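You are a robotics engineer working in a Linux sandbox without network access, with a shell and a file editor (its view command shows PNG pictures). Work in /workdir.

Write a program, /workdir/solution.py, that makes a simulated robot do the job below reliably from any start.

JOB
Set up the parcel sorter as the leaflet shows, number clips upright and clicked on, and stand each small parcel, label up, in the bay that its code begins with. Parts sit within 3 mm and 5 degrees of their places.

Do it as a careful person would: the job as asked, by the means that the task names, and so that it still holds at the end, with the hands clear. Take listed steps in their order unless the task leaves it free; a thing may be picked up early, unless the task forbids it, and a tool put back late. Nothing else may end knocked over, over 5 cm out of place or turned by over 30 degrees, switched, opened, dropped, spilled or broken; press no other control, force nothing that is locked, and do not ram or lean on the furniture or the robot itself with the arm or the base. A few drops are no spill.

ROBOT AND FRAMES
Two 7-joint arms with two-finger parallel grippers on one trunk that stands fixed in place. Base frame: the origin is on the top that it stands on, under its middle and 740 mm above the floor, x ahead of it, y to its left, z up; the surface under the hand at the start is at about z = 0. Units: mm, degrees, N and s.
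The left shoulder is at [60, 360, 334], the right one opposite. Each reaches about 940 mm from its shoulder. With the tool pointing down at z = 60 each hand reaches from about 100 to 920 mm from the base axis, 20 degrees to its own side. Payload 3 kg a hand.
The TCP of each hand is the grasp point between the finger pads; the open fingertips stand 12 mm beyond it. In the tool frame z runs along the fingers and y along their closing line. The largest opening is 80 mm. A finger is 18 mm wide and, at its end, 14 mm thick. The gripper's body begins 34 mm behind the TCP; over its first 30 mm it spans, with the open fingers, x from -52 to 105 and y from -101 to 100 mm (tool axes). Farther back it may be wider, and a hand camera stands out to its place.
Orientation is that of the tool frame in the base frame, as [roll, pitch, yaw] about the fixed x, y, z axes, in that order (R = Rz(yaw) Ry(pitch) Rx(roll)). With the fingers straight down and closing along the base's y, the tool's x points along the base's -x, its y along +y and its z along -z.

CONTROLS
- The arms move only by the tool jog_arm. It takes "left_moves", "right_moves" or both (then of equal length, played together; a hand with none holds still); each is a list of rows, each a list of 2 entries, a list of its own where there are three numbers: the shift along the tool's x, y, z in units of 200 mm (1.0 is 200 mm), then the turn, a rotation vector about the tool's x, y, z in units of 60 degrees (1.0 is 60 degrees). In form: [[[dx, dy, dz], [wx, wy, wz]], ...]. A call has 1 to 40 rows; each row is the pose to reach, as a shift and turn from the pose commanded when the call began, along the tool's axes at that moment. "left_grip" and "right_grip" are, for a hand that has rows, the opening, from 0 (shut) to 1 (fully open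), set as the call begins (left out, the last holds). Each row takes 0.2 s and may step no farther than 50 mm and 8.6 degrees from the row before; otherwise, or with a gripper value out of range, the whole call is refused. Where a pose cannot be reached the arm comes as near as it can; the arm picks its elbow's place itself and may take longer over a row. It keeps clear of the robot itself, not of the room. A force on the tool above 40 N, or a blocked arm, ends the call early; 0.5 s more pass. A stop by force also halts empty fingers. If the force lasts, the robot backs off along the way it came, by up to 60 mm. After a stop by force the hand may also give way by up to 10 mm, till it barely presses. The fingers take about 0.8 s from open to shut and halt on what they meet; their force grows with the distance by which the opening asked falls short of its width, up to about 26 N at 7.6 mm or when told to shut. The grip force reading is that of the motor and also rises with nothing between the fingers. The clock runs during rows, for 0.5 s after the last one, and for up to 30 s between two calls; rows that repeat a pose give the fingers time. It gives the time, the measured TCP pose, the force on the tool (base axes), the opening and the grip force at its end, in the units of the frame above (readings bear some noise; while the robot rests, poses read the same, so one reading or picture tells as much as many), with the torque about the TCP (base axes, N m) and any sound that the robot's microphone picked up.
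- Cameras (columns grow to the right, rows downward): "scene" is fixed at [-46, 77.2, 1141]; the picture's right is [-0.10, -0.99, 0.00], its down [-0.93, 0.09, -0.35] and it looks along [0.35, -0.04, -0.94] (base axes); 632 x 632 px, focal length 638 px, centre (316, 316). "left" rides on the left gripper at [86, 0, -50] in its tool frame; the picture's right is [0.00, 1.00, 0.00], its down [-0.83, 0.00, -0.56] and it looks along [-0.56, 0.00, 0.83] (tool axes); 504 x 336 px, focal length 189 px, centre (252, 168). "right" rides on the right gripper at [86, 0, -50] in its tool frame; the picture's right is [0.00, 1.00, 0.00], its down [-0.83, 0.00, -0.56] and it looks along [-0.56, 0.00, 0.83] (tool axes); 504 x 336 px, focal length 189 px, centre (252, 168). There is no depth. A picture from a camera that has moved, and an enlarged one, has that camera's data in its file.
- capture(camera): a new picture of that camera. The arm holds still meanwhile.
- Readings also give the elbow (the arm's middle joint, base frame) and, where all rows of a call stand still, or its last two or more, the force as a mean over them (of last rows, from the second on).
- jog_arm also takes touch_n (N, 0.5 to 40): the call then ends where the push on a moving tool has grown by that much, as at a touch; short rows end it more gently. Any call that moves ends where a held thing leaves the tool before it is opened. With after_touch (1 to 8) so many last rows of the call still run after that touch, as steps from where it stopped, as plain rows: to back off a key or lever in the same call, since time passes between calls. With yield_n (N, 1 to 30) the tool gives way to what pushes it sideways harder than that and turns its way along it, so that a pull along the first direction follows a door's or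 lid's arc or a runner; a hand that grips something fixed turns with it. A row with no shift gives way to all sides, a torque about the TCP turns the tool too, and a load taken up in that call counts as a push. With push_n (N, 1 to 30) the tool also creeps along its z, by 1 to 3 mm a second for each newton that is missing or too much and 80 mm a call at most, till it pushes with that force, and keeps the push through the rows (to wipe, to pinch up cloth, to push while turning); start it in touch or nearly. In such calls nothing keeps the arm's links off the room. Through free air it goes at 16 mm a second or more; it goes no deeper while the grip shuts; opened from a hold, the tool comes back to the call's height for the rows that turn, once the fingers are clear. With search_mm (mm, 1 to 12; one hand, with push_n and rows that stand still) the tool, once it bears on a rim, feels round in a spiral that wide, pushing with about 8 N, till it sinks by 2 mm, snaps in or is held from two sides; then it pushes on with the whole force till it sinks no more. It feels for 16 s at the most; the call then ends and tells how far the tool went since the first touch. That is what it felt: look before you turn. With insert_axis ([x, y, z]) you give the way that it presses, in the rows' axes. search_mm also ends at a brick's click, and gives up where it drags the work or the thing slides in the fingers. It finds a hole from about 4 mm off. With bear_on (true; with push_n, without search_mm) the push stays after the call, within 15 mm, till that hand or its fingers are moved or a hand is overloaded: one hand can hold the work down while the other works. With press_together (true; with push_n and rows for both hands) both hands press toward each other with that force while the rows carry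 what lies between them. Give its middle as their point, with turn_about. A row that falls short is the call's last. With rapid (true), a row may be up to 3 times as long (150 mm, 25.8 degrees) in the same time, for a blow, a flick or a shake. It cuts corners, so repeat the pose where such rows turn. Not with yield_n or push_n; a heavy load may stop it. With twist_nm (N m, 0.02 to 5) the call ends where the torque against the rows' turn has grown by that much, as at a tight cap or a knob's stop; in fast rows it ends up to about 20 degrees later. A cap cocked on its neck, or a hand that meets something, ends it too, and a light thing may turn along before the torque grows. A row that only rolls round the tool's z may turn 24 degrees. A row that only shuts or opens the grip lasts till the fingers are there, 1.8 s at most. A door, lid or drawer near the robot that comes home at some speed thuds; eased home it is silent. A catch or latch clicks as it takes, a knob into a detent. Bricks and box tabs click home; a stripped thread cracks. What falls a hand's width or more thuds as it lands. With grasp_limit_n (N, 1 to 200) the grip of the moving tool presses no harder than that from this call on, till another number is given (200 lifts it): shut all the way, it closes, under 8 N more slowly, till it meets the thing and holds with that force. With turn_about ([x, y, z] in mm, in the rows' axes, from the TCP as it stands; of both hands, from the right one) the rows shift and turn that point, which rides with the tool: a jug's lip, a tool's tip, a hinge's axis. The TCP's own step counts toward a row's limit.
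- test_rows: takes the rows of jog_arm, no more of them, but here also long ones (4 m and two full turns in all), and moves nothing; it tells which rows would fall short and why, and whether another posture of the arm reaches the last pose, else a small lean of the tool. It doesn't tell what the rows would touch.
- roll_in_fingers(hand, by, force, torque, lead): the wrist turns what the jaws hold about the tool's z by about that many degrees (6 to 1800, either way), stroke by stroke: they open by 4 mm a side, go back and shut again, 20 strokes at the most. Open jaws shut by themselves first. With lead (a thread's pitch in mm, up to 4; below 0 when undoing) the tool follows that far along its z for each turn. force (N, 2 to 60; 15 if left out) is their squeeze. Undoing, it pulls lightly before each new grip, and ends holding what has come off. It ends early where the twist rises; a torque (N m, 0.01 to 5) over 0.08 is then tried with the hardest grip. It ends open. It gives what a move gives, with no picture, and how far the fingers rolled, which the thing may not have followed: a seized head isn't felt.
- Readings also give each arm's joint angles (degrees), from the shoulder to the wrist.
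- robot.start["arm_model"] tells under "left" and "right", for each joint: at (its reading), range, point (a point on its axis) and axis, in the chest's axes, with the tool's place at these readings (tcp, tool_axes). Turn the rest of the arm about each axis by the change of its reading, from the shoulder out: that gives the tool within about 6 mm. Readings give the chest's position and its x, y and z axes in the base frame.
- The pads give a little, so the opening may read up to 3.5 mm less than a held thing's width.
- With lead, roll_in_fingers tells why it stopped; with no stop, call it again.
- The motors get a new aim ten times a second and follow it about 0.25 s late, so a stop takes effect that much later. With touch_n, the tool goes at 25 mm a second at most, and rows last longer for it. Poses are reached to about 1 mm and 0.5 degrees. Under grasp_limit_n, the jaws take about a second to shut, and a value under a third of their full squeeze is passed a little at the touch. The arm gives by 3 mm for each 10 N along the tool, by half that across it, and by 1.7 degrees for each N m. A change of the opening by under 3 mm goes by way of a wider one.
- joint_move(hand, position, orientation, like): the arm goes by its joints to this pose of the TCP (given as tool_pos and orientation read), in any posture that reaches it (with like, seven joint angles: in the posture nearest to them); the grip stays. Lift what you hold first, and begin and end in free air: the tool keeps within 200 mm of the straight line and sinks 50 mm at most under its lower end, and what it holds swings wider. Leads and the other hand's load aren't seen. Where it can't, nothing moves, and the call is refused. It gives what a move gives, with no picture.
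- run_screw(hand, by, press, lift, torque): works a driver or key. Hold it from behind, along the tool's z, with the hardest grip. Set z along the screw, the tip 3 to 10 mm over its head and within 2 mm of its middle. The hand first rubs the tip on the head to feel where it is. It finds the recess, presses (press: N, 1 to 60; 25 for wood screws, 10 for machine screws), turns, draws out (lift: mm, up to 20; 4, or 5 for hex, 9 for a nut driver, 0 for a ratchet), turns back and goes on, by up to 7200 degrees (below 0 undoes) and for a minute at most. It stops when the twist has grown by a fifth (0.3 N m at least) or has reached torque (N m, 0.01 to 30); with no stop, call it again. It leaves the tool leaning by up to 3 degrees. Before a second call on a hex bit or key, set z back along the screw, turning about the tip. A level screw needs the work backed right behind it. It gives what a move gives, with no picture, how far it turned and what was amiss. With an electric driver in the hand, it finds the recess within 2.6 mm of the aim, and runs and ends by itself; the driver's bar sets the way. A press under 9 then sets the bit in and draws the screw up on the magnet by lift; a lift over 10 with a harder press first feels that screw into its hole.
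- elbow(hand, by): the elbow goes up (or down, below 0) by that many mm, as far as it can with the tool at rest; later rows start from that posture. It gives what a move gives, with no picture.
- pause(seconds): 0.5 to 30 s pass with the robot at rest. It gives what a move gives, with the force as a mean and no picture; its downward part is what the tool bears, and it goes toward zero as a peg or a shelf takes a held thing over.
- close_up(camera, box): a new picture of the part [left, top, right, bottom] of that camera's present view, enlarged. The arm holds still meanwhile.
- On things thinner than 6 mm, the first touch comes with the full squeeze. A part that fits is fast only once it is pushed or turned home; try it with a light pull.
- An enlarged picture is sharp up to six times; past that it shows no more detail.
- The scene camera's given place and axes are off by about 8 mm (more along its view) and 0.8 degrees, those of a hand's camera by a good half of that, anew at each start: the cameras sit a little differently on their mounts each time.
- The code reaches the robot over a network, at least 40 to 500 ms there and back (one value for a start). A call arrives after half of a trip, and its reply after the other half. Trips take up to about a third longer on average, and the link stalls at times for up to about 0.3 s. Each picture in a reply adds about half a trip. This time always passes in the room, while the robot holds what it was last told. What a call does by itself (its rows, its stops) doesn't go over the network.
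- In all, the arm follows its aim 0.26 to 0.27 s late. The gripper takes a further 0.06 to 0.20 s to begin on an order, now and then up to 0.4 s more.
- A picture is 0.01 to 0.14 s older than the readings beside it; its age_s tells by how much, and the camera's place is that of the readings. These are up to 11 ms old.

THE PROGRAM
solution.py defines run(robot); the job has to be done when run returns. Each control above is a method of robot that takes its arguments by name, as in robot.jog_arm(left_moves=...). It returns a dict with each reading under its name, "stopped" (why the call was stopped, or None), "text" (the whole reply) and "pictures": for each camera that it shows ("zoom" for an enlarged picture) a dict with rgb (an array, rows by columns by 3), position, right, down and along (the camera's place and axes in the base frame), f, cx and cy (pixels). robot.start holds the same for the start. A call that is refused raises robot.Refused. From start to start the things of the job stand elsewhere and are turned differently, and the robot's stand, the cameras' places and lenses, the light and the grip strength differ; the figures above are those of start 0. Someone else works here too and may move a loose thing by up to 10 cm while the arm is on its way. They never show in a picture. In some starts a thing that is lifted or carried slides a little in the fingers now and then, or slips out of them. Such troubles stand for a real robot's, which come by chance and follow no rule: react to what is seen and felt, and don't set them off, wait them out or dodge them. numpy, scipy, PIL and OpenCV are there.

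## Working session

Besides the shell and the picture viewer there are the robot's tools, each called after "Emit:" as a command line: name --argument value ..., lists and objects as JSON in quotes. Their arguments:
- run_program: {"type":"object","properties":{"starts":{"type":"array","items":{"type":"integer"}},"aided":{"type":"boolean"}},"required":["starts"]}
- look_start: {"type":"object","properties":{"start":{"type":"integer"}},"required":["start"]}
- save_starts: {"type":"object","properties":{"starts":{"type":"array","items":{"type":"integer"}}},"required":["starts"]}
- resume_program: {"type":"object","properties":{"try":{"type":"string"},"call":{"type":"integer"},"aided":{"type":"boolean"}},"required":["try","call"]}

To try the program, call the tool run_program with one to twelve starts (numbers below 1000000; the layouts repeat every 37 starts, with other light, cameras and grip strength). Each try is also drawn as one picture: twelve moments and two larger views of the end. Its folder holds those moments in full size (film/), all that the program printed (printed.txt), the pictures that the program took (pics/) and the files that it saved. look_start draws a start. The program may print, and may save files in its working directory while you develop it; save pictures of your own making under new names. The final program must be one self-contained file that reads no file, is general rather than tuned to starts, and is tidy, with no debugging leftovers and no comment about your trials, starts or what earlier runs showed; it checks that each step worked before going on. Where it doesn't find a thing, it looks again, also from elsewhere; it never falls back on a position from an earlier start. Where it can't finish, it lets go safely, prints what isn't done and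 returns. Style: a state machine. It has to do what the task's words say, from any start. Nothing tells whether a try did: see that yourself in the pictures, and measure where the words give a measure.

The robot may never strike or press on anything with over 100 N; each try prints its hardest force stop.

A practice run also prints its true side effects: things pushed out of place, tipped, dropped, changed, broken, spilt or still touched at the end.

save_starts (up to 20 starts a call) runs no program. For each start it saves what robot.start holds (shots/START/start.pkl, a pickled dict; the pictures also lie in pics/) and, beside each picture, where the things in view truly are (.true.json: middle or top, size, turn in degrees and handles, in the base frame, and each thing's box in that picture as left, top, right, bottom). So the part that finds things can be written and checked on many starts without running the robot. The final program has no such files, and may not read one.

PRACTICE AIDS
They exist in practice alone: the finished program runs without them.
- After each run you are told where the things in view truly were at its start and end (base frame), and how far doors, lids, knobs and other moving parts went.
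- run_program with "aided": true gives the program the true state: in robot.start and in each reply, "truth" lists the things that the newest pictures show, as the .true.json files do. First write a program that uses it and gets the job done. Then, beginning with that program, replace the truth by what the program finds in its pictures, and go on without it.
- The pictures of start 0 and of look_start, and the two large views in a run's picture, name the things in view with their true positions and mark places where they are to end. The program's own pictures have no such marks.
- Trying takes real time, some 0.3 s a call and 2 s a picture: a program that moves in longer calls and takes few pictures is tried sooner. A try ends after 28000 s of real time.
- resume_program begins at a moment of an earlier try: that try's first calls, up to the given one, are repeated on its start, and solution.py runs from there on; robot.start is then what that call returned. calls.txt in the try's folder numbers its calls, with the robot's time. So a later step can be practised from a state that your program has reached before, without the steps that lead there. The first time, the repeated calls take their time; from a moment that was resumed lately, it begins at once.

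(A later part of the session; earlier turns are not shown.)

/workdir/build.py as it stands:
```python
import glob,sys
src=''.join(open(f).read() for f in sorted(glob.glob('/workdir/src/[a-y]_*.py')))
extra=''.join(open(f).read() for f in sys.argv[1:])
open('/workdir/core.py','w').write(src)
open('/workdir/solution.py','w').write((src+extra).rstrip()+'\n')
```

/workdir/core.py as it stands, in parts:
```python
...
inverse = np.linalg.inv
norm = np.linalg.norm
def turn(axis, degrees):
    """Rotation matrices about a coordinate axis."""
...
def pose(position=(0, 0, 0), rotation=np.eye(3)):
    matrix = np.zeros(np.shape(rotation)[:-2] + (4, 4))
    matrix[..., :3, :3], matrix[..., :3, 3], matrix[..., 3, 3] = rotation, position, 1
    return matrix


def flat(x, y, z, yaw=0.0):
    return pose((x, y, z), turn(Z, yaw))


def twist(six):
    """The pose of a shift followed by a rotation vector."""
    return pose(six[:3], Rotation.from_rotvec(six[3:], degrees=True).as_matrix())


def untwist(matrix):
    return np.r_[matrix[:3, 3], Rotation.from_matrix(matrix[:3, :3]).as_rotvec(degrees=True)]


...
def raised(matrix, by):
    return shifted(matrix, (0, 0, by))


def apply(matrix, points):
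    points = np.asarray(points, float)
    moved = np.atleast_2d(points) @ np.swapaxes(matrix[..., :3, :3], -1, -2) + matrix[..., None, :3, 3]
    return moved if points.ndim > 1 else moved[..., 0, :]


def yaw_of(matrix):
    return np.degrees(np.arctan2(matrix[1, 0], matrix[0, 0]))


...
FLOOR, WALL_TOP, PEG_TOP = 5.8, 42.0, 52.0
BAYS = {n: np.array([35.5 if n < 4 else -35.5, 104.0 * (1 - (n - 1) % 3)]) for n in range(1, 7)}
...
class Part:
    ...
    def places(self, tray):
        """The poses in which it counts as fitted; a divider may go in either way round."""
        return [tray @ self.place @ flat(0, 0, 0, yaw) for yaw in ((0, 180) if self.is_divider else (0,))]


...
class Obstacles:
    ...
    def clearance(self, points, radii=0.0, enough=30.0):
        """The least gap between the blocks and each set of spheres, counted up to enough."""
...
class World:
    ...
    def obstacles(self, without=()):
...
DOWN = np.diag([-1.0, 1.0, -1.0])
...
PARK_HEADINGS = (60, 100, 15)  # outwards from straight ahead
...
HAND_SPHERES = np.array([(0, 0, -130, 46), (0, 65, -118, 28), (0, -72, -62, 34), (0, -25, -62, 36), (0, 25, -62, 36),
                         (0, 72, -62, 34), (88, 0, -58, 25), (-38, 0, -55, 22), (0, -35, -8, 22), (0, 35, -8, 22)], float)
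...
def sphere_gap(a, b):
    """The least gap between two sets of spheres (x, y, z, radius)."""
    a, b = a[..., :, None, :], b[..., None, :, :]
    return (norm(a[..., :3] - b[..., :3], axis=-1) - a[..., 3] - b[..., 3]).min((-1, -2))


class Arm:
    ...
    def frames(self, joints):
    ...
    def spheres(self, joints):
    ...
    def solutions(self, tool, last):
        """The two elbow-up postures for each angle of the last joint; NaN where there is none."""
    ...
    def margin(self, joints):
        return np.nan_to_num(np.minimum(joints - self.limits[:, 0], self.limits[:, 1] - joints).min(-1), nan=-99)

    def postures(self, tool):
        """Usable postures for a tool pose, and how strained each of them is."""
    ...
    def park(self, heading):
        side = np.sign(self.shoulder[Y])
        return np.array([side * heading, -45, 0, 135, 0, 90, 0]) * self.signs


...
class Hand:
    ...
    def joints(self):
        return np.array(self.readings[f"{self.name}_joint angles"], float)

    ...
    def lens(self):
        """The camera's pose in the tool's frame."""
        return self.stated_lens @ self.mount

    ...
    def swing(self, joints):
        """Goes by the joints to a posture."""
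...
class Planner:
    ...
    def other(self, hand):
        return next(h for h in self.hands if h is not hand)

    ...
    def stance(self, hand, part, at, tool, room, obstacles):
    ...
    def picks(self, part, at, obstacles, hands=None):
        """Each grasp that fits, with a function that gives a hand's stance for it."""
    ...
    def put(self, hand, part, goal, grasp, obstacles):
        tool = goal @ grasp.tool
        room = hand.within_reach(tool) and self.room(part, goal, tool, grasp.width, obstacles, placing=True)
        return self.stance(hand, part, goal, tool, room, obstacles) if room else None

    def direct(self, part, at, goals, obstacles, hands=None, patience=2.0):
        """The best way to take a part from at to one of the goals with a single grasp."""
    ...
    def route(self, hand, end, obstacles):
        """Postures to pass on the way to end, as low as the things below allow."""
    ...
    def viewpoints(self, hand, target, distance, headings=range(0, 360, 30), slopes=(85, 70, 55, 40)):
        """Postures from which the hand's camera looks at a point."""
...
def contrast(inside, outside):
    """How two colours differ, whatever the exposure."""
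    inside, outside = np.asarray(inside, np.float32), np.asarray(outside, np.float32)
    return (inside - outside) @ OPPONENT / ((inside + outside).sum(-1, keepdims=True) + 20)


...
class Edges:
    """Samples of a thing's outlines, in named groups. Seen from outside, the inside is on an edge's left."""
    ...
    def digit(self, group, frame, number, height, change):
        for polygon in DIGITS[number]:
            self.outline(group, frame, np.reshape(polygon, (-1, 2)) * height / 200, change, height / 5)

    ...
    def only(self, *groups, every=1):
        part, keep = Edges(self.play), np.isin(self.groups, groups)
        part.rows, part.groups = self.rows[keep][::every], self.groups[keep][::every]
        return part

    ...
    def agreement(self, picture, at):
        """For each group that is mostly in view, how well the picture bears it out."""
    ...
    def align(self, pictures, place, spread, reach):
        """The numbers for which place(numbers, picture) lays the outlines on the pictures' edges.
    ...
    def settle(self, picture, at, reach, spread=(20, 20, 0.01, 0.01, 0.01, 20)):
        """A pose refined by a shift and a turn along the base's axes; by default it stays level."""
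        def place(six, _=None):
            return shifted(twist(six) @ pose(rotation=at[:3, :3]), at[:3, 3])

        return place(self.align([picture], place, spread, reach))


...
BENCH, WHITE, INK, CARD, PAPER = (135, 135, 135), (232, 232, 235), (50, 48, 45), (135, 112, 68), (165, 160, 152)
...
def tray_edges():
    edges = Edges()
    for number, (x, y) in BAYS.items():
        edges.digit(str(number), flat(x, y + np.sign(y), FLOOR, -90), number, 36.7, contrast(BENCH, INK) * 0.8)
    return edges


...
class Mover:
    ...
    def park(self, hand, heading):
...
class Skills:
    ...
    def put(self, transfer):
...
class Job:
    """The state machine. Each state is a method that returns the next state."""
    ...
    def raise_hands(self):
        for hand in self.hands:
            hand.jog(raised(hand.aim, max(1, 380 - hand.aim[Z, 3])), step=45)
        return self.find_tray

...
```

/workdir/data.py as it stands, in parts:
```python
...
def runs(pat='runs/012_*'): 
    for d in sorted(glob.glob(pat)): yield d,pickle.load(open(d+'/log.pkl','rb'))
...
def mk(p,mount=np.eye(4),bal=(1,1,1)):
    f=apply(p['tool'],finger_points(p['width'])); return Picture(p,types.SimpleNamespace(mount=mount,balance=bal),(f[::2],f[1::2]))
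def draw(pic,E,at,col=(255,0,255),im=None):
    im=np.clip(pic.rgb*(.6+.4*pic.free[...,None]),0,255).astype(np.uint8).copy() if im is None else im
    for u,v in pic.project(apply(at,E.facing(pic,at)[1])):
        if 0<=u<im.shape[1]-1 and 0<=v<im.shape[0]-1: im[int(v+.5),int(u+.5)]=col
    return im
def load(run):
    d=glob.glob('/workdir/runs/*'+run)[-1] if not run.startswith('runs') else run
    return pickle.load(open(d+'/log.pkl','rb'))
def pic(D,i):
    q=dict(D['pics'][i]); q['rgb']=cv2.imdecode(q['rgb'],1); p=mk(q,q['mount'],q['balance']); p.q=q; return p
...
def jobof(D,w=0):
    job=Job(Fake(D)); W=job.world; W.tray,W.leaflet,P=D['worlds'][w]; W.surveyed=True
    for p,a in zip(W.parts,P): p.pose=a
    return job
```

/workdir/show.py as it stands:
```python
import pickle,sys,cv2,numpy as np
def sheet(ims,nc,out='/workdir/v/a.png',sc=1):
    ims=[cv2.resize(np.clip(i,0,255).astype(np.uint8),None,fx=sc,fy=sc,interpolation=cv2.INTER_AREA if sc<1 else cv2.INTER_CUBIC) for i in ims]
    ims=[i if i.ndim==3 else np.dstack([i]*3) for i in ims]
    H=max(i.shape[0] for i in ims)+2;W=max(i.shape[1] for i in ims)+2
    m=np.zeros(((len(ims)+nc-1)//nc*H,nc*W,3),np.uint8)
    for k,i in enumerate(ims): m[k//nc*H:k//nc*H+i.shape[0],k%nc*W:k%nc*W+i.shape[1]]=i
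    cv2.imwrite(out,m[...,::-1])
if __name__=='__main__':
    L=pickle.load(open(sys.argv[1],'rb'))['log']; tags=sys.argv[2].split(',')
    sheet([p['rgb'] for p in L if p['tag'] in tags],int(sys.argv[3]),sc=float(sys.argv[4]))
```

```bash
cd /workdir && cat > t.py <<'EOF'
from data import *
import time,collections
for run,idx in(('013_start123',(7,9)),('013_start124',(4,8,9))):
    D=load(run); job=jobof(D); W=job.world; P=job.planner
    for i in idx:
        for p in W.parts[:i]: p.pose=p.places(W.tray)[0]
        part=W.parts[i]; O=W.obstacles([part]); print(part,part.pose[:3,3],yaw_of(part.pose),'leaflet',W.leaflet[:2,3],yaw_of(W.leaflet))
        c=collections.Counter()
        for g,h,tool,room in P.picks(part,part.pose,O):
            s=P.stance(h,part,part.pose,tool,room,O)
            c[h.name,'room']+=1
            if s:
                c[h.name,'stance']+=1
                for goal in part.places(W.tray):
                    r=P.room(part,goal,goal@g.tool,g.width,O,True)
                    c[h.name,'putroom']+=r is not None
                    c[h.name,'put']+=P.put(h,part,goal,g,O) is not None
        print(dict(c))
EOF
python t.py
```

```text
clip 3 [ 87.11 199.86  10.  ] 22.273720181976163 leaflet [525.32  70.47] -4.628096655161779
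{('left', 'room'): 102, ('right', 'room'): 102}
clip 5 [416.9  236.05  10.  ] -117.14597518014492 leaflet [525.32  70.47] -4.628096655161779
{}
long divider [ 466.22 -147.13   22.  ] 89.83396512646954 leaflet [ 517.47 -104.7 ] 0.6446154544332198
{}
clip 4 [ 412.69 -156.2    10.  ] 26.996416218188013 leaflet [ 517.47 -104.7 ] 0.6446154544332198
{}
clip 5 [120.87  93.4   10.  ] 98.17489490362078 leaflet [ 517.47 -104.7 ] 0.6446154544332198
{('left', 'room'): 42, ('right', 'room'): 42}
```

```bash
cd /workdir && head -24 runs/013_start124/trace.txt | cut -c1-150; cat > t.py <<'EOF'
from data import *
from show import sheet
E=tray_edges(); ims=[]
for run,y0 in(('013_start123',105.3),('013_start124',-144.7)):
    D=load(run); P=[pic(D,i) for i in range(9)]; at=flat(310.8,y0,0)
    for p in P: p.h=p.q['hand']=='left'
    place=lambda v,pic: pic.camera@inverse(pic.stated@twist(v[3+6*pic.h:9+6*pic.h]))@at@flat(v[0],v[1],0,v[2])
    for sel in(P,[p for p in P if p.focal>190]):
        v=E.align(sel,place,(20,20,2)+(4,4,5,.5,.5,.5)*2,14); print(v)
    v=E.align(P,place,(20,20,2)+(4,4,5,.5,.5,.5)*2,14)
    for p in P:
        a=place(v,p); b=E.settle(p,a,2,(5,5,5,.01,.01,2)); print(p.q['hand'],round(p.focal),p.camera[:3,3],p.camera[:3,2],untwist(inverse(a)@b)[[0,1,2,5]],p.q['age_s'])
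        if y0<0: ims.append(draw(p,E,a))
sheet(ims,3,sc=.8)
EOF
python t.py
```

```text
  #1 t1 jog_a l [549.5 108.9 381.3] w 80.2 F [ 0.1 -0.3 -0.2]   
  #2 t2 jog_a r [ 524.2 -459.7  379.3] w 80.1 F [ 0.   0.  -0.5]   
  #3 t6 joint l [213.1 626.3 491. ] w 80.2 F [-0.2  0.1  0.3]   
  #4 t8 joint r [ 313.  -144.6  480.7] w 80.1 F [ 0.2 -0.7  0.3]   
  #5 pic0 capture
find_tray -> None cpu2.6
  #6 t12 joint r [ 319.5 -122.1  340.8] w 80.1 F [-0.6  0.2  0.7]   
  #7 pic1 capture
  #8 pic2 close_up
  #9 t15 joint r [ 342.8 -224.5  161.6] w 80.1 F [ 0.5 -1.3  0.1]   
  #10 pic3 close_up
  #11 t18 joint r [270.  -63.8 161.5] w 80.1 F [ 0.8 -0.3 -0.9]   
  #12 pic4 close_up
  #13 t23 joint r [ 213.4 -626.3  491. ] w 80.1 F [ 1.   0.6 -0.3]   
  #14 t27 joint l [ 318.2 -167.   340.6] w 80.2 F [ 0.5 -0.5  0.2]   
  #15 pic5 capture
  #16 pic6 close_up
  #17 t33 joint l [ 286.6 -168.8  161. ] w 80.2 F [ 0.3 -0.4  0.9]   
  #18 pic7 close_up
  #19 t37 joint l [ 270.8 -104.5  160.6] w 80.2 F [ 0.  -0.2 -0.1]   
  #20 pic8 close_up
calibrate -> None cpu0.4
    tray P[ 311.2 -145.2    0. ][-0.  -0.  -0.4] leaflet None [-2.8  0.8  0.6  0.  -0.5  0.4] [ 0.2 -0.5  1.5 -0.6 -0.1  0.4]
  #21 t42 joint l [ 427.7 -143.1  428.8] w 80.2 F [-0.3  0.1  0.6]   
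[ 0.42 -0.77  0.04 -0.02  1.53 -7.37 -0.69 -0.13 -0.09 -2.22  2.15 -3.16 -0.19  0.04 -0.13]
[ 0.32 -0.92 -0.19  0.62  0.65 -7.55 -0.83 -0.27  0.13 -1.58  1.68 -3.17 -0.25 -0.09  0.07]
right 189 [ 250.9 -145.3  557.7] [ 0.23  0.   -0.97] [ 0.44 -1.46  1.25  0.02] 0.033
right 189 [323.6 133.7 418. ] [-0.11 -0.19 -0.97] [ 0.28  0.05  0.83 -0.05] 0.031
right 477 [323.6 133.7 418. ] [-0.11 -0.19 -0.97] [ 0.21  0.02  0.41 -0.04] 0.036
right 293 [294.5  23.9 239.1] [ 0.11  0.2  -0.97] [ 0.05  0.36  0.25 -0.07] 0.031
right 306 [322.8 151.6 238.7] [-0.19  0.11 -0.98] [ 0.25  0.02 -0.2  -0.05] 0.049
left 189 [286.  132.7 417.5] [ 0.12 -0.2  -0.97] [-0.01  0.09  0.48  0.06] 0.048
left 477 [286.  132.8 417.4] [ 0.12 -0.2  -0.97] [-0.02 -0.05  0.3   0.06] 0.043
left 294 [294.3  24.4 239. ] [ 0.11  0.19 -0.98] [-0.33 -0.35 -0.1   0.06] 0.017
left 372 [441.7 162.3 196.6] [-0.68 -0.   -0.73] [-0.11  0.13  0.32  0.03] 0.038
[ 0.38 -0.52 -0.37  0.17 -0.52  1.54 -0.6  -0.06  0.41 -2.78  0.84  0.6   0.01 -0.52  0.41]
[ 0.35 -0.51 -0.39 -0.11 -0.7   1.56 -0.63 -0.01  0.45 -2.74  0.91  0.58  0.03 -0.53  0.43]
right 189 [ 251.4 -144.9  558.1] [ 0.22 -0.   -0.97] [ 0.59  0.73  1.3  -0.04] 0.028
right 189 [ 288.6 -176.1  418.6] [ 0.11  0.19 -0.97] [-0.08 -0.    0.23  0.02] 0.041
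right 477 [ 288.9 -176.2  418.6] [ 0.11  0.19 -0.98] [ 0.06 -0.16  0.1  -0.01] 0.021
right 307 [ 289.6 -193.7  239.5] [ 0.19 -0.11 -0.97] [ 0.02 -0.09  0.05  0.02] 0.025
right 308 [323.4 -95.  239.3] [-0.19  0.11 -0.98] [-0.04 -0.11 -0.12 -0.  ] 0.033
left 189 [ 286.9 -113.1  418.6] [ 0.12 -0.2  -0.97] [ 0.08  0.18  0.72 -0.01] 0.045
left 477 [ 287.  -113.   418.6] [ 0.12 -0.2  -0.97] [ 0.02  0.06  0.61 -0.  ] 0.025
left 294 [ 317.5 -222.2  239.1] [-0.11  0.19 -0.97] [-0.12 -0.02  0.51 -0.03] 0.034
left 347 [324.6 -73.1 238.4] [-0.2  -0.11 -0.97] [-0.06  0.13 -0.55  0.02] 0.046
```

View /workdir/v/a.png

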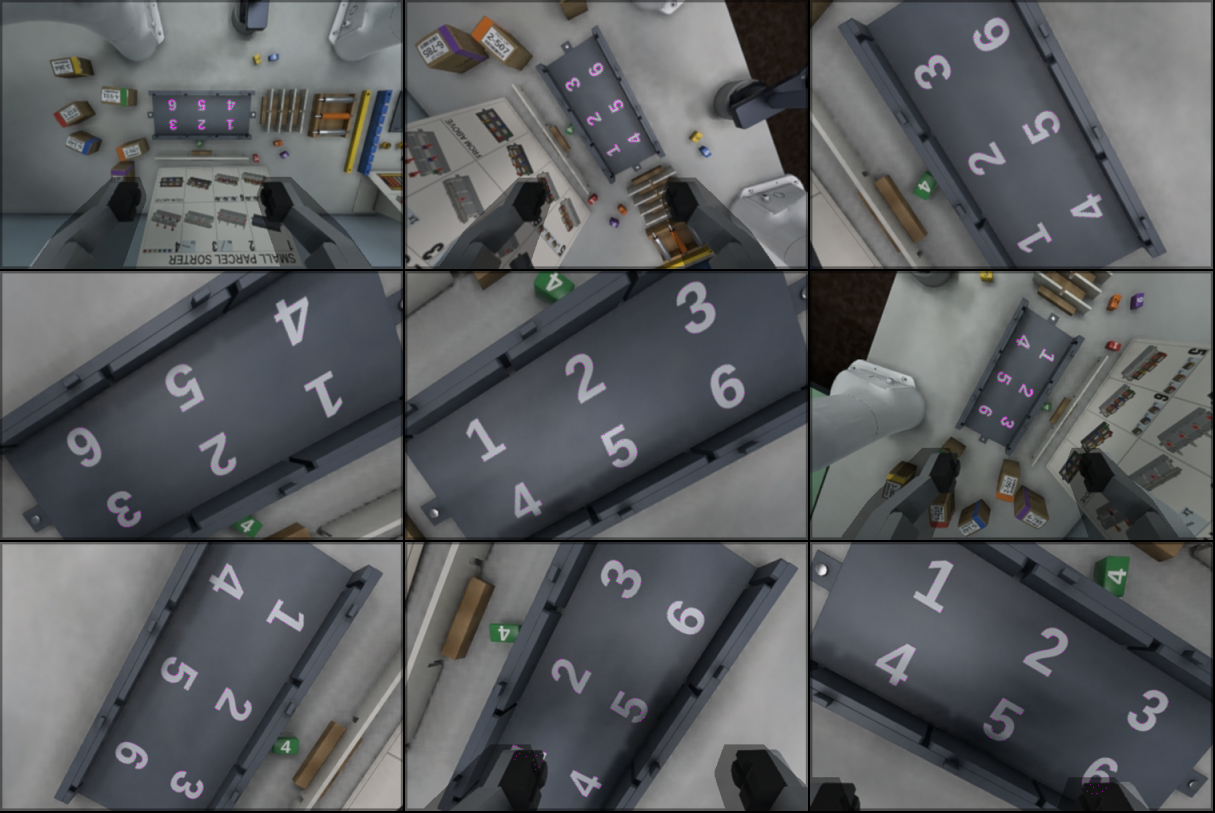

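```bash
cd /workdir && cat > t.py <<'EOF'
from data import *
sets=[]
for d,D in runs():
    P=[]
    for q in D['log']:
        if q['tag'] in('cal','zone','find','long'):
            p=mk(q); p.h=q['hand']=='left'; P.append(p)
    sets.append((D['tray'],P))
C={n:np.array([x,y*105/104]) for n,(x,y) in BAYS.items()}
for it in range(3):
    E=Edges()
    for n in C: E.digit(str(n),flat(*C[n],5.8,-90),n,36.7,contrast(BENCH,INK)*.8)
    V=[];R={n:[] for n in C}
    for at,P in sets:
        place=lambda v,pic: pic.camera@inverse(pic.stated@twist(v[3+6*pic.h:9+6*pic.h]))@at@flat(v[0],v[1],v[16],v[2])@np.diag([1+v[15]/100,1+v[15]/100,1,1])
        v=E.align(P,place,(20,20,2)+(4,4,5,.5,.5,.5)*2+(1,2),14); V.append(v[[0,1,2,15,16]])
        for p in P:
            if p.focal>200:
                a=place(v,p)
                for n in C:
                    F=E.only(str(n))
                    if F.agreement(p,a).get(str(n),0)>.9: R[n].append(F.align([p],lambda u,_:a@flat(u[0],u[1],0),(2,2),1.5))
    V=np.array(V); print(V.mean(0),V.std(0))
    for n in C: C[n]=(C[n]+np.median(R[n],0))*(1+V[:,3].mean()/100)
    print({n:C[n].round(2) for n in C})
EOF
python t.py
```

```text
[ 0.26  0.22 -0.05  0.17  0.63] [0.18 0.27 0.04 0.08 1.09]
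{1: array([ 35.56, 105.18]), 2: array([35.48, -0.03]), 3: array([  35.47, -105.2 ]), 4: array([-35.61, 105.17]), 5: array([-35.47,  -0.14]), 6: array([ -35.37, -105.06])}
[ 0.25  0.22 -0.05  0.04  0.6 ] [0.18 0.27 0.04 0.08 1.09]
{1: array([ 35.54, 105.16]), 2: array([35.48, -0.03]), 3: array([  35.46, -105.19]), 4: array([-35.61, 105.14]), 5: array([-35.45,  -0.16]), 6: array([ -35.33, -105.05])}
[ 0.25  0.23 -0.06  0.05  0.59] [0.18 0.27 0.04 0.08 1.09]
{1: array([ 35.53, 105.15]), 2: array([35.49, -0.04]), 3: array([  35.48, -105.19]), 4: array([-35.61, 105.13]), 5: array([-35.44,  -0.16]), 6: array([ -35.32, -105.05])}
```

```bash
cd /workdir && cat > t.py <<'EOF'
from data import *
import time
D=load('013_start124'); job=jobof(D); W=job.world; P=job.planner; W.surveyed=False; W.leaflet=None
for p in W.parts: p.pose=None
digits=np.array([(*xy,FLOOR) for xy in BAYS.values()])
def jac(h,v):
    camera=h.arm.tool(v.joints)@h.lens
    def seen(n):
        local=apply(inverse(camera@twist(n[3:]))@W.tray@flat(*n[:2],0,n[2]),digits); return (local[:,:2]/local[:,2:])
    s0=seen(np.zeros(9)); ok=(np.abs(s0)<(1.25,.8)).all(1)
    return np.array([((seen(s)-s0)[ok]).ravel() for s in np.eye(9)*.01]).T/.01
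prior=np.diag(np.array([20,20,2,4,4,5,.5,.5,.5])**-2.)
for y0 in(155,-145,-445):
  W.tray=flat(310.8,y0,0)
  for h in job.hands:
    t=time.time()
    V=[v for y in(-130,0,130) for d in(240,420) for v in P.viewpoints(h,apply(W.tray,(0,y,0)),d,slopes=(85,60))]
    J=[jac(h,v) for v in V]; sel=[]; I=prior*0.0005**2
    for k in range(5):
        i=max(range(len(V)),key=lambda i:np.linalg.slogdet(I+J[i].T@J[i])[1]-.15*V[i].strain); I=I+J[i].T@J[i]; sel.append(i)
        if k>=2:
            C=np.zeros((9,9)); Ii=inverse(I)
            for i in sel:
                N=J[i][:,3:]@np.diag(np.array([.15,.15,.15,.025,.025,.025])**2)@J[i][:,3:].T+np.eye(len(J[i]))*.0003**2
                C+=Ii@J[i].T@N@J[i]@Ii
            p=apply(inverse(h.lens),(0,0,0)); G=np.array([apply(h.lens@twist(s),p) for s in np.eye(6)*.01]).T/.01
            print(y0,h.name,len(V),k+1,np.sqrt(np.diag(C))[:3],np.sqrt(np.diag(G@C[3:,3:]@G.T)))
    print('     ',[(V[i].heading,V[i].slope,*(h.arm.tool(V[i].joints)[:3,3]-W.tray[:3,3]).astype(int).tolist()) for i in sel],round(time.time()-t,1))
EOF
python t.py
```

```text
155 left 122 3 [0.14 0.12 0.06] [0.27 0.12 0.17]
155 left 122 4 [0.1  0.11 0.04] [0.31 0.13 0.15]
155 left 122 5 [0.09 0.1  0.04] [0.21 0.12 0.14]
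      [(210, 60, 26, -114, 163), (0, 85, 41, -130, 160), (330, 85, 35, 108, 160), (150, 60, 26, 115, 163), (60, 85, 21, -94, 160)] 0.9
155 right 123 3 [0.13 0.13 0.06] [0.2  0.12 0.18]
155 right 123 4 [0.1  0.11 0.04] [0.24 0.14 0.15]
155 right 123 5 [0.09 0.1  0.04] [0.22 0.11 0.13]
      [(210, 60, 26, -114, 163), (0, 85, 41, -130, 161), (150, 60, 26, 114, 163), (300, 85, 20, 94, 161), (30, 60, -26, 114, 163)] 1.0
-145 left 125 3 [0.14 0.12 0.06] [0.19 0.13 0.17]
-145 left 125 4 [0.1  0.11 0.04] [0.26 0.13 0.15]
-145 left 125 5 [0.09 0.1  0.04] [0.24 0.12 0.13]
      [(330, 60, -26, -115, 163), (150, 85, -35, -108, 160), (30, 60, -26, 114, 163), (210, 85, -35, 109, 160), (150, 60, 26, 115, 163)] 1.1
-145 right 125 3 [0.14 0.13 0.06] [0.24 0.13 0.15]
-145 right 125 4 [0.1  0.12 0.04] [0.26 0.13 0.15]
-145 right 125 5 [0.09 0.1  0.04] [0.24 0.12 0.13]
      [(30, 60, -26, 114, 163), (180, 85, -41, 130, 161), (60, 85, 20, -94, 161), (210, 60, 26, -114, 163), (0, 85, 41, -130, 161)] 1.0
-445 left 32 3 [0.23 0.13 0.11] [0.29 0.14 0.15]
-445 left 32 4 [0.19 0.11 0.09] [0.26 0.12 0.11]
-445 left 32 5 [0.18 0.09 0.08] [0.23 0.1  0.1 ]
      [(150, 60, 26, 115, 163), (0, 85, 41, 129, 160), (90, 85, 0, 25, 340), (0, 60, -30, 129, 163), (150, 60, 26, 115, 163)] 0.6
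-445 right 105 3 [0.14 0.12 0.06] [0.27 0.12 0.17]
-445 right 105 4 [0.1  0.11 0.04] [0.31 0.13 0.15]
-445 right 105 5 [0.09 0.1  0.04] [0.22 0.13 0.14]
      [(210, 60, 26, -114, 163), (0, 85, 41, -130, 161), (330, 85, 35, 109, 161), (150, 60, 26, 114, 163), (90, 85, 0, 155, 340)] 0.8
```

```bash
cd /workdir && cat > why.py <<'EOF'
from data import *
import collections
def why(job,part,O):
    P=job.planner; c=collections.Counter(); best={}
    for g,h,tool,room in P.picks(part,part.pose,O):
        arm=h.arm
        Q,s=arm.postures(tool)
        if not len(Q): c[h.name,'noik']+=1; continue
        if not len(arm.postures(raised(tool,48))[0]): c[h.name,'noik hover']+=1; continue
        S=arm.spheres(Q); links=S[:,arm.TRUNK.stop:2-len(HAND_SPHERES)]; idle=P.other(h)
        a=sphere_gap(S[:,arm.TRUNK],S[:,arm.DISTAL]); b=O.clearance(links[...,:3],links[...,3]); d=np.max([sphere_gap(S,idle.arm.spheres(idle.arm.park(k))) for k in PARK_HEADINGS],0)
        m=np.minimum(np.minimum(a-14,b-8),d-35); i=m.argmax()
        c[h.name,'ok' if m[i]>0 else ['self','bench','other'][np.argmin([a[i]-14,b[i]-8,d[i]-35])]]+=1
        if m[i]>best.get(h.name,(-999,))[0]: best[h.name]=(m[i].round(),a[i].round(),b[i].round(),d[i].round(),Q[i].round(),tool[:3,2],np.argsort(s).tolist().index(i))
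    print(dict(c))
    for k in best: print('   ',k,*best[k])
if __name__=='__main__':
  for run,idx in(('013_start123',(7,)),('013_start124',(9,))):
    D=load(run); job=jobof(D); W=job.world
    for i in idx:
        for p in W.parts[:i]: p.pose=p.places(W.tray)[0]
        part=W.parts[i]; print(part,part.pose[:3,3],yaw_of(part.pose)); why(job,part,W.obstacles([part]))
  print(job.hands[0].arm.limits.T)
EOF
python why.py
```

```text
clip 3 [ 87.11 199.86  10.  ] 22.273720181976163
{('left', 'noik'): 40, ('right', 'other'): 94, ('left', 'self'): 34, ('left', 'noik hover'): 28, ('right', 'bench'): 8}
    right -27.0 309.0 -13.0 8.0 [ 69.  36.  21. 121. -74.  36. -51.] [ 0.39  0.16 -0.91] 29
    left -7.0 7.0 19.0 293.0 [ 119.   30.    7.  163.  119.  -19. -149.] [ 0.39  0.16 -0.91] 3
clip 5 [120.87  93.4   10.  ] 98.17489490362078
{('left', 'noik'): 42, ('right', 'ok'): 32, ('right', 'other'): 10}
    right 22.0 242.0 30.0 99.0 [ 14.  66.  66. 126. -73.  70.  31.] [ 0.04 -0.26 -0.97] 42
[[-164.  -99. -164.    6. -164.  -33. -209.]
 [ 164.   99.  164.  174.  164.  179.  119.]]
```

View /workdir/runs/013_start123/film.png

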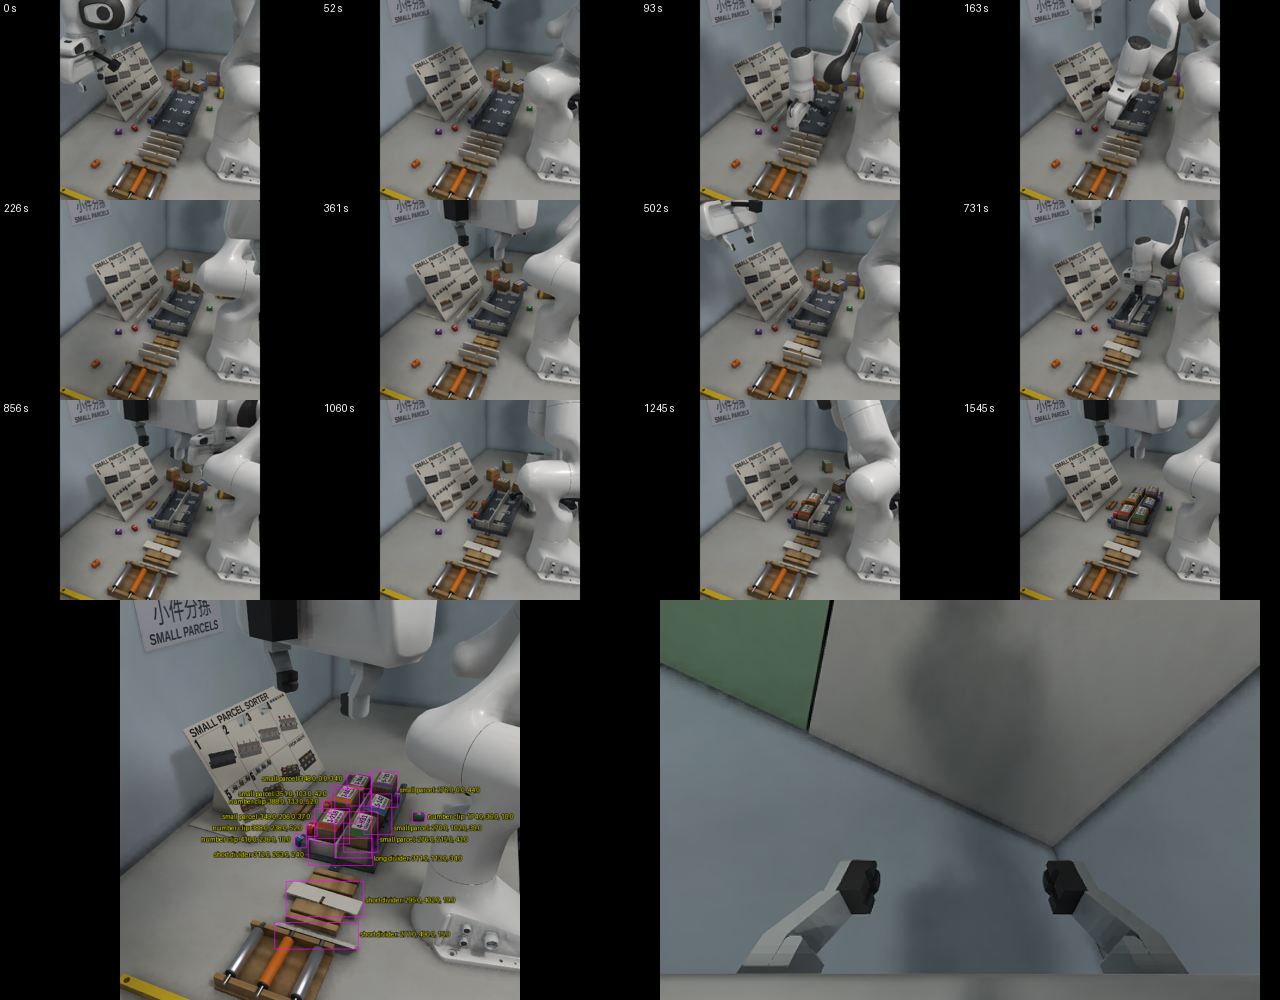

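```bash
cd /workdir && grep -B12 -m1 "#216" runs/013_start123/trace.txt | grep -E "direct|joint" | cut -c1-250; grep -B14 -m1 "#526" runs/013_start123/trace.txt | grep -E "direct|joint" | cut -c1-250; grep -B14 -m1 "#450" runs/013_start124/trace.txt | grep -E "direct|joint" | cut -c1-250;  grep -B6 -m1 "#710" runs/013_start124/trace.txt | grep -E "direct|joint" | cut -c1-250; cat > t.py <<'EOF'
from data import *
def setj(h,q):
    T=h.arm.tool(q); h.readings[h.name+'_joint angles']=q; h.readings[h.name+'_tool_pos']=T[:3,3]; h.readings[h.name+'_orientation']=Rotation.from_matrix(T[:3,:3]).as_euler('xyz',degrees=True)
for run,i in(('013_start123',2),('013_start123',8),('013_start124',6),('013_start124',16)):
    D=load(run); job=jobof(D); W=job.world; P=job.planner
    for p in W.parts[:i]: p.pose=p.places(W.tray)[0]
    part=W.parts[i]; O=W.obstacles([part]); t=P.direct(part,part.pose,part.places(W.tray),O); h=t.pick.hand
    setj(P.other(h),P.other(h).arm.park(t.put.park)); setj(h,t.pick.joints); h.part=part; h.held=inverse(t.grasp.tool); h.readings[h.name+'_width']=t.grasp.width
    print(part,h.name,t.pick.joints.round(),t.pick.park,t.put.park); a=t.pick.joints
    for w in P.route(h,t.put.joints,O) or []:
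        J=np.linspace(a,w,20); T=h.arm.tool(J)[:,:3,3]; u=(T[-1]-T[0])/norm(T[-1]-T[0]); S=h.arm.spheres(J)
        print('   ',w.round(),T[-1].round(),'sink',min(T[0,2],T[-1,2])-T[:,2].min(),'off',norm(np.cross(T-T[0],u),axis=1).max().round(),'self',sphere_gap(S[:,h.arm.TRUNK],S[:,h.arm.DISTAL]).min().round()); a=w
EOF
python t.py
```

```text
direct short divider 3 P[296.7 413.4  22. ][-0.   0.   0.2]   -> T(short divider 3 left grasp P[ 0.  0. 12.][180.   0. 180.] cost 0.0 pick 4.3 open 17 put 0.3 open 13 goal P[311.3  52.5  23.8][-0.  0.  0.]) cpu2.7
  #209 t422 joint r [ 213.  -625.9  491.3] w 80.0 F [-0.5 -0.5  0.4]   
  #210 t426 joint l [297.1 413.2 102. ] w 79.9 F [-0.5  0.1  0. ]   
  #216 joint_move REFUSED it found no way there; nothing moved
direct clip 3 P[ 87.1 199.9  10. ][ 0.   0.  22.3]   -> None cpu3.5
direct clip 4 P[173.8  37.5  10. ][   0.    -0.  -155.8]   -> T(clip 4 left grasp P[0.  0.  8.5][180.   0. 180.] cost 0.3 pick 2.5 open 29 put 5.2 open 25 goal P[233.9 236.5  52. ][ -0.  -0. -90.]) cpu1.5
  #520 t1005 joint l [173.3  37.   98.7] w 79.5 F [-0.2  0.  -0.1]   
  #526 joint_move REFUSED it found no way there; nothing moved
direct clip 2 P[416.2 140.8  10. ][ -0.    0.  104.3]   -> T(clip 2 right grasp P[0.  0.  8.5][180.   0. 180.] cost 0.3 pick 0.0 open 29 put 1.6 open 25 goal P[ 388.6 -117.7   52. ][  0.   -0.  -90.4]) cpu0.2
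  #442 t841 joint r [416.5 140.7  98.8] w 80.2 F [-0.6  0.   0.4]   
  #448 t851 joint r [417.7 137.7 188.8] w 16.5 F [ 0.3 -0.8 -0.3]   
  #449 t855 joint r [ 388.8 -118.   188.5] w 16.5 F [0.2 0.8 1.3]   
  #450 joint_move REFUSED it found no way there; nothing moved
direct parcel 4 P[ 243.3 -420.7   34. ][ -0.   -0.  -97.3]   -> T(parcel 4 right grasp P[ 6.  0. 30.][180.   0.   0.] cost 0.5 pick 7.4 open 66 put 1.9 open 57 goal P[275.1 -41.   39.8][  0.   -0.  -90.4]) cpu12.4
  #709 t1317 joint l [213.8 625.5 491.1] w 79.8 F [-0.2 -0.1  0.6]   
  #710 joint_move REFUSED it found no way there; nothing moved
short divider 3 left [ -84.   24.   85.  160.  124.  -30. -127.] 60 60
    [-67. -88.  55. 171.  55.  93. -59.] [297. 413. 252.] sink 4.31241867181194 off 124.0 self 25.0
    [ 51. -20.  -1. 152.  -0.  47.  51.] [311.  53. 252.] sink 0.0 off 70.0 self 35.0
    [ 49.   4.   1. 157.  -0.  19.  51.] [311.  53. 102.] sink 0.0 off 9.0 self 200.0
clip 4 left [ 73.  -2.  -3. 166.  -0.  16. -85.] 60 60
    [ -68.  -21.   87.  166. -125.  -26.   57.] [234. 236.  99.] sink 0.0 off 119.0 self 29.0
clip 2 left [ -41.   21.   65.  150.  -44.   28. -193.] 60 60
    [ 105.  -28.  -77.  150.  -40.   45. -195.] [416. 141. 189.] sink 16.020721267757807 off 77.0 self 130.0
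    [ 56.  16.  -0. 120.   0.  44. -35.] [ 389. -118.  189.] sink 0.0 off 103.0 self 140.0
    [ 56.  26.  -0. 121.   0.  33. -35.] [ 389. -118.   99.] sink 0.0 off 2.0 self 345.0
parcel 6 right [-13.  12.   4. 128.  -2.  55.  -3.] 60 60
```

```bash
cd /workdir && cat > dev_x.py <<'EOF'


import pickle
def run(robot):
    job=Job(robot); job.raise_hands(); L,R=job.hands; rng=np.random.default_rng(int(L.tool[0,3]*10))
    job.mover.park(L,100); arm=R.arm; log=[]
    def attempt(q):
        a=R.joints; ok=True
        try: R.swing(q)
        except Setback as e: ok=False
        log.append((a,q,R.joints,ok)); return ok
    home=arm.park(0)+(0,25,0,-5,0,-20,0); R.swing(home)
    while len(log)<260:
        az=rng.uniform(-90,80); r=rng.uniform(120,330)
        T=pose(arm.shoulder*(1,1,0)+turn(Z,az)@(r,0,rng.uniform(125,170)),turn(Z,rng.uniform(0,360))@DOWN@turn(Y,rng.choice([0,15,-15,25,-25,35,45])))
        Q=arm.solutions(T,np.arange(*arm.limits[6],2.)); Q=Q[(arm.margin(Q)>1)&(np.abs(Q[:,4])<150)]
        if not len(Q): continue
        q=Q[rng.integers(len(Q))]
        if arm.frames(q)[2][2,3]<330: continue
        S=arm.spheres(q); g=sphere_gap(S[arm.TRUNK],S[arm.DISTAL])
        if g<-12 or (g>45 and arm.margin(q)>8 and rng.random()<.9): continue
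        J=np.linspace(R.joints,q,15)
        if (arm.spheres(J)[:,11:,2]-arm.spheres(J)[:,11:,3]).min()<85: 
            if rng.random()<.05: attempt(home)
            continue
        if attempt(q) and rng.random()<.5:
            Q,s=arm.postures(raised(T,60))
            if len(Q): attempt(Q[norm(Q-q,axis=1).argmin()])
    pickle.dump(log,open('log.pkl','wb'))
EOF
python build.py dev_x.py
```

```text
(no output)
```

Emit:
run_program --starts '[123,124]' --aided true

```text
start 123: the program ran to its end; ended at 868 s after 264 calls; force stops 0; side effects: none; picture: runs/015_start123/film.png
truly, at the start (base frame, mm): short divider middle [296.0, 452.0, 22.0], turned 0.0 degrees; short divider middle [296.0, 414.0, 22.0], turned 0.0 degrees; short divider middle [296.0, 376.0, 22.0], turned 0.0 degrees; short divider middle [296.0, 338.0, 22.0], turned 0.0 degrees; long divider middle [466.0, 105.0, 22.0], turned -90.0 degrees; small parcel middle [375.0, -145.0, 31.0], turned 165.0 degrees; small parcel middle [467.0, -263.0, 36.0], turned -117.0 degrees; small parcel middle [107.0, -131.0, 28.0], turned -164.0 degrees; small parcel middle [414.0, -431.0, 34.0], turned -57.0 degrees; small parcel middle [264.0, -158.0, 29.0], turned 63.0 degrees; small parcel middle [207.0, -268.0, 38.0], turned 10.0 degrees; number clip middle [459.0, 317.0, 10.0], turned 154.0 degrees; number clip middle [497.0, 550.0, 10.0], turned -104.0 degrees; number clip middle [172.0, 38.0, 10.0], turned -156.0 degrees; number clip middle [416.0, 236.0, 10.0], turned -119.0 degrees; number clip middle [514.0, 364.0, 10.0], turned 17.0 degrees
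truly, at the end (base frame, mm): short divider middle [296.0, 452.0, 22.0], turned 0.0 degrees; short divider middle [296.0, 414.0, 22.0], turned 0.0 degrees; short divider middle [296.0, 376.0, 22.0], turned 0.0 degrees; short divider middle [296.0, 338.0, 22.0], turned 0.0 degrees; long divider middle [466.0, 105.0, 22.0], turned -90.0 degrees; small parcel middle [421.0, -183.0, 31.0], turned -172.0 degrees; small parcel middle [467.0, -263.0, 36.0], turned -117.0 degrees; small parcel middle [107.0, -131.0, 28.0], turned -164.0 degrees; small parcel middle [414.0, -431.0, 34.0], turned -57.0 degrees; small parcel middle [263.0, -164.0, 29.0], turned 57.0 degrees; number clip middle [459.0, 317.0, 10.0], turned 154.0 degrees; number clip middle [497.0, 550.0, 10.0], turned -104.0 degrees; number clip middle [172.0, 38.0, 10.0], turned -156.0 degrees; number clip middle [416.0, 236.0, 10.0], turned -119.0 degrees; number clip middle [514.0, 364.0, 10.0], turned 17.0 degrees

start 124: the program ran to its end; ended at 895 s after 265 calls; force stops 0; side effects: none; picture: runs/015_start124/film.png
truly, at the start (base frame, mm): short divider middle [296.0, 202.0, 22.0], turned 0.0 degrees; short divider middle [296.0, 164.0, 22.0], turned 0.0 degrees; short divider middle [296.0, 126.0, 22.0], turned 0.0 degrees; short divider middle [296.0, 88.0, 22.0], turned 0.0 degrees; long divider middle [466.0, -145.0, 22.0], turned -90.0 degrees; small parcel middle [305.0, -584.0, 31.0], turned 117.0 degrees; small parcel middle [430.0, -392.0, 36.0], turned 105.0 degrees; small parcel middle [245.0, -418.0, 34.0], turned -97.0 degrees; small parcel middle [410.0, -572.0, 29.0], turned -117.0 degrees; small parcel middle [536.0, -440.0, 38.0], turned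 -4.0 degrees; number clip middle [476.0, 64.0, 10.0], turned -169.0 degrees; number clip middle [416.0, 142.0, 10.0], turned 104.0 degrees; number clip middle [127.0, 39.0, 10.0], turned 25.0 degrees; number clip middle [415.0, -154.0, 10.0], turned 27.0 degrees; number clip middle [121.0, 92.0, 10.0], turned 99.0 degrees; number clip middle [462.0, 171.0, 10.0], turned 125.0 degrees
truly, at the end (base frame, mm): short divider middle [296.0, 202.0, 22.0], turned 0.0 degrees; short divider middle [296.0, 164.0, 22.0], turned 0.0 degrees; short divider middle [296.0, 126.0, 22.0], turned 0.0 degrees; short divider middle [296.0, 88.0, 22.0], turned 0.0 degrees; long divider middle [466.0, -145.0, 22.0], turned -90.0 degrees; small parcel middle [305.0, -584.0, 31.0], turned 117.0 degrees; small parcel middle [430.0, -392.0, 36.0], turned 105.0 degrees; small parcel middle [156.0, -564.0, 28.0], turned -83.0 degrees; small parcel middle [245.0, -418.0, 34.0], turned -97.0 degrees; small parcel middle [423.0, -669.0, 29.0], turned -118.0 degrees; small parcel middle [536.0, -440.0, 38.0], turned -4.0 degrees; number clip middle [476.0, 64.0, 10.0], turned -169.0 degrees; number clip middle [416.0, 142.0, 10.0], turned 104.0 degrees; number clip middle [127.0, 39.0, 10.0], turned 25.0 degrees; number clip middle [415.0, -154.0, 10.0], turned 27.0 degrees; number clip middle [121.0, 92.0, 10.0], turned 99.0 degrees
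```

```bash
cd /workdir && cat > t.py <<'EOF'
from data import *
job=jobof(load('013_start123')); arm=job.hands[1].arm
rows=[]
for r in('015_start123','015_start124'):
    for a,q,got,ok in load(r):
        J=np.linspace(a,q,40); T=arm.tool(J)[:,:3,3]; u=(T[-1]-T[0])/(1e-9+norm(T[-1]-T[0])); S=arm.spheres(J); G=sphere_gap(S[:,arm.TRUNK],S[:,arm.DISTAL])
        t=np.clip((T-T[0])@u,0,norm(T[-1]-T[0])); off=norm(T-T[0]-t[:,None]*u,axis=1).max()
        rows.append([ok,arm.margin(q),G[0],G[-1],G.min(),min(T[0,2],T[-1,2])-T[:,2].min(),off,np.abs(got-q).max()*ok,np.abs(q-a).max(),*q])
R=np.array(rows); np.set_printoptions(precision=0)
print(len(R),R[:,0].mean())
for name,c,bins in(('margin',1,(1,2,3,4,5,6,8,12,99)),('endgap',3,(-12,0,10,20,30,45,500)),('mingap',4,(-300,-30,-12,0,10,20,30,45,500)),('sink',5,(-1,10,30,50,500)),('off',6,(0,100,150,200,900))):
    print(name,['%g:%d/%d'%(a,((R[:,c]>=a)&(R[:,c]<b)&(R[:,0]>0)).sum(),((R[:,c]>=a)&(R[:,c]<b)).sum()) for a,b in zip(bins,bins[1:])])
good=(R[:,4]>14)&(R[:,5]<45)&(R[:,6]<190)
print('refused though good',(good&(R[:,0]==0)).sum(),good.sum()); print(R[good&(R[:,0]==0)][:25,1:])
print('accepted but far',((R[:,7]>8)).sum()); print(R[(R[:,7]>8)&good][:15,1:])
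EOF
python t.py
```

```text
521 0.7504798464491362
margin ['1:63/109', '2:59/78', '3:69/94', '4:47/55', '5:33/44', '6:53/67', '8:43/49', '12:24/25']
endgap ['-12:6/36', '0:8/52', '10:29/64', '20:59/69', '30:77/82', '45:212/217']
mingap ['-300:0/0', '-30:0/1', '-12:12/44', '0:18/65', '10:55/91', '20:91/101', '30:101/104', '45:114/115']
sink ['-1:368/491', '10:19/26', '30:4/4', '50:0/0']
off ['0:181/216', '100:54/70', '150:55/82', '200:101/153']
refused though good 20 270
[[   4.   47.   19.   19.    0.   89.    0.  126.  109.  -32.  -63.  170.  -75.   40.  -75.]
 [   6.   44.   67.   44.    0.    9.    0.  144.  -49.  -57.   86.  159.   57.   66.  113.]
 [   6.   51.   20.   20.    0.   42.    0.   63.    2.  -53.  -78.  168.  -71.   72.   -5.]
 [   6.   27.  103.   27.    0.   19.    0.  117.  -12.  -55.   86.  155.   44.   67.  113.]
 [  17.   70.   75.   70.    0.  162.    0.  142.    3.  -64.   86.  157.   61.   72.  -71.]
 [   7.   98.   51.   42.    0.  100.    0.  122.  -37.  -23.  -39.  167.  119.  -12.   49.]
 [   5.   52.   35.   31.    5.  172.    0.  193.  -74.  -16.   70.  162. -146.  -28.   25.]
 [   5.   69.   16.   16.    0.   26.    0.  142.   35.  -19.  -50.  167.  149.  -28.    7.]
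 [   8.  103.   15.   15.    0.  173.    0.  179. -121.  -33.   60.  166. -143.    4.    7.]
 [   1.   81.   15.   15.    0.   97.    0.  214.   49.  -35.  -54.  173.  -31.   83.   15.]
 [   4.  295.   18.   18.    0.  151.    0.  131.   -3.  -75.  -75.  170.  -61.   87. -131.]
 [   5.   54.   32.   19.   16.   82.    0.  160.   44.    4.  -48.  167.  133.  -28.  -23.]
 [   1.   83.   25.   25.    1.   31.    0.   93.  -55.  -26.   37.  173.  -47.   26.  -63.]
 [   1.   66.   25.   25.    0.   68.    0.  192. -153.   28.   41.  161. -147.  -32. -161.]
 [   5.   55.   17.   17.    0.   59.    0.  272.   13.  -31.   76.  169.  143.    1.   95.]
 [   4.   36.   18.   18.    0.   62.    0.  125.   15.   -7.  -40.  168.  140.  -29.  -31.]
 [   7.   17.   26.   17.    0.    7.    0.  178.   26.  -64.   81.  167.   62.   57.   53.]
 [   9.   28.   32.   25.    0.  119.    0.  160.   91.  -17.  -81.  165. -120.   -2.   71.]
 [   3.   43.   16.   16.    0.   97.    0.  225. -110.  -36.   83.  171.  136.    9.  103.]
 [   2.  113.   15.   15.    0.   78.    0.  102.   14.  -73.  -81.  172.  -52.   72.  -89.]]
accepted but far 11
[[   1.   43.   62.   43.    8.   77.   15.  175. -163.    8.   48.  159. -142.  -29. -145.]
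 [   1.   93.   27.   27.   10.  137.   18.  116. -123.   -1.   15.  169. -131.  -32. -159.]
 [   2.   98.   30.   30.    0.   53.    9.   96.  -39.   -6.   55.  167.  141.  -31.  -35.]
 [   2.   72.   94.   70.    0.   58.   11.   69.   60.    2.  -18.  155.  145.  -25.  117.]
 [   5.   18.   23.   18.    0.  138.    9.  125.   79.  -21.  -47.  169.  126.   -5. -155.]
 [   4.   94.   53.   53.    0.   50.    9.   58. -133.   -7.   47.  163. -134.  -29. -129.]]
```

```bash
cd /workdir && cat > t.py <<'EOF'
from data import *
job=jobof(load('013_start123')); arm=job.hands[1].arm
Q=[];OK=[]
for r in('015_start123','015_start124'):
    for a,q,got,ok in load(r): Q.append(got if ok else q); OK.append(ok)
Q=np.array(Q); OK=np.array(OK); S=arm.spheres(Q)
A,B=S[:,arm.TRUNK],S[:,arm.DISTAL]
G=norm(A[:,:,None,:3]-B[:,None,:,:3],axis=-1)-A[:,:,None,3]-B[:,None,:,3]
g=G.min((1,2)); i,j=np.unravel_index(G.reshape(len(G),-1).argmin(1),G.shape[1:])
for b in np.unique(j):
    m=(j==b)&(g<45); print('distal',b+17,'ok',np.sort(g[m&OK]).round()[:12].astype(int),'no',np.sort(g[m&~OK]).round()[::-1][:12].astype(int))
def gap(v): return -3*np.log(np.exp(-(G-v[:11,None]-v[11:])/3).sum((1,2)))
def loss(v): return np.sum(np.minimum(np.logaddexp(0,-np.where(OK,1,-1)*(gap(v)-10)/3),3))+.01*v@v
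v=optimize.minimize(loss,np.zeros(11+G.shape[2])).x; np.set_printoptions(precision=0); print(v[:11],v[11:])
h=(G-v[:11,None]-v[11:]).min((1,2)); bins=(-50,0,5,10,15,20,30,45,999)
print(['%g:%d/%d'%(a,((h>=a)&(h<b)&OK).sum(),((h>=a)&(h<b)).sum()) for a,b in zip(bins,bins[1:])])
EOF
python t.py
```

```text
distal 17 ok [-10  -8  -4  -1  -1   0   0   2   3   4   5   7] no [35 26 25 10  7  7  6]
distal 18 ok [16 19 19 20 20 21 22 23 26 27 30 32] no [32 26 25 25 24 20 19 18 18 18 15 15]
distal 19 ok [] no []
distal 20 ok [13 14 16 18 18 19 20 20 22 23 23 24] no [41 32 18 17 16 16 15 14 13 13 12 12]
distal 21 ok [15 15 23 24 26 30 35 35 37 38 41 43] no [19 16 11 10  9  8  7  4  4  4  3  3]
distal 23 ok [14 21 23 24 25 26 27 30 31 33 34 40] no [35]
distal 24 ok [27 29] no [25 18  0 -1 -3 -7 -8]
distal 27 ok [11] no [11]
distal 28 ok [14 14 20 23 27 28 31 31 35 38 43] no [ 23  22  18  17  15  12  -5 -16]
[ 0.  0.  0.  3.  2. -3.  2. -0.  0.  0.  0.] [-20.   9.  -0.   5.   3.   0.  -3.  10.   0.  -0.  -4.   6.   0.  -0.   0.]
['-50:0/64', '0:1/21', '5:9/25', '10:17/29', '15:20/22', '20:47/52', '30:68/74', '45:229/234']
```

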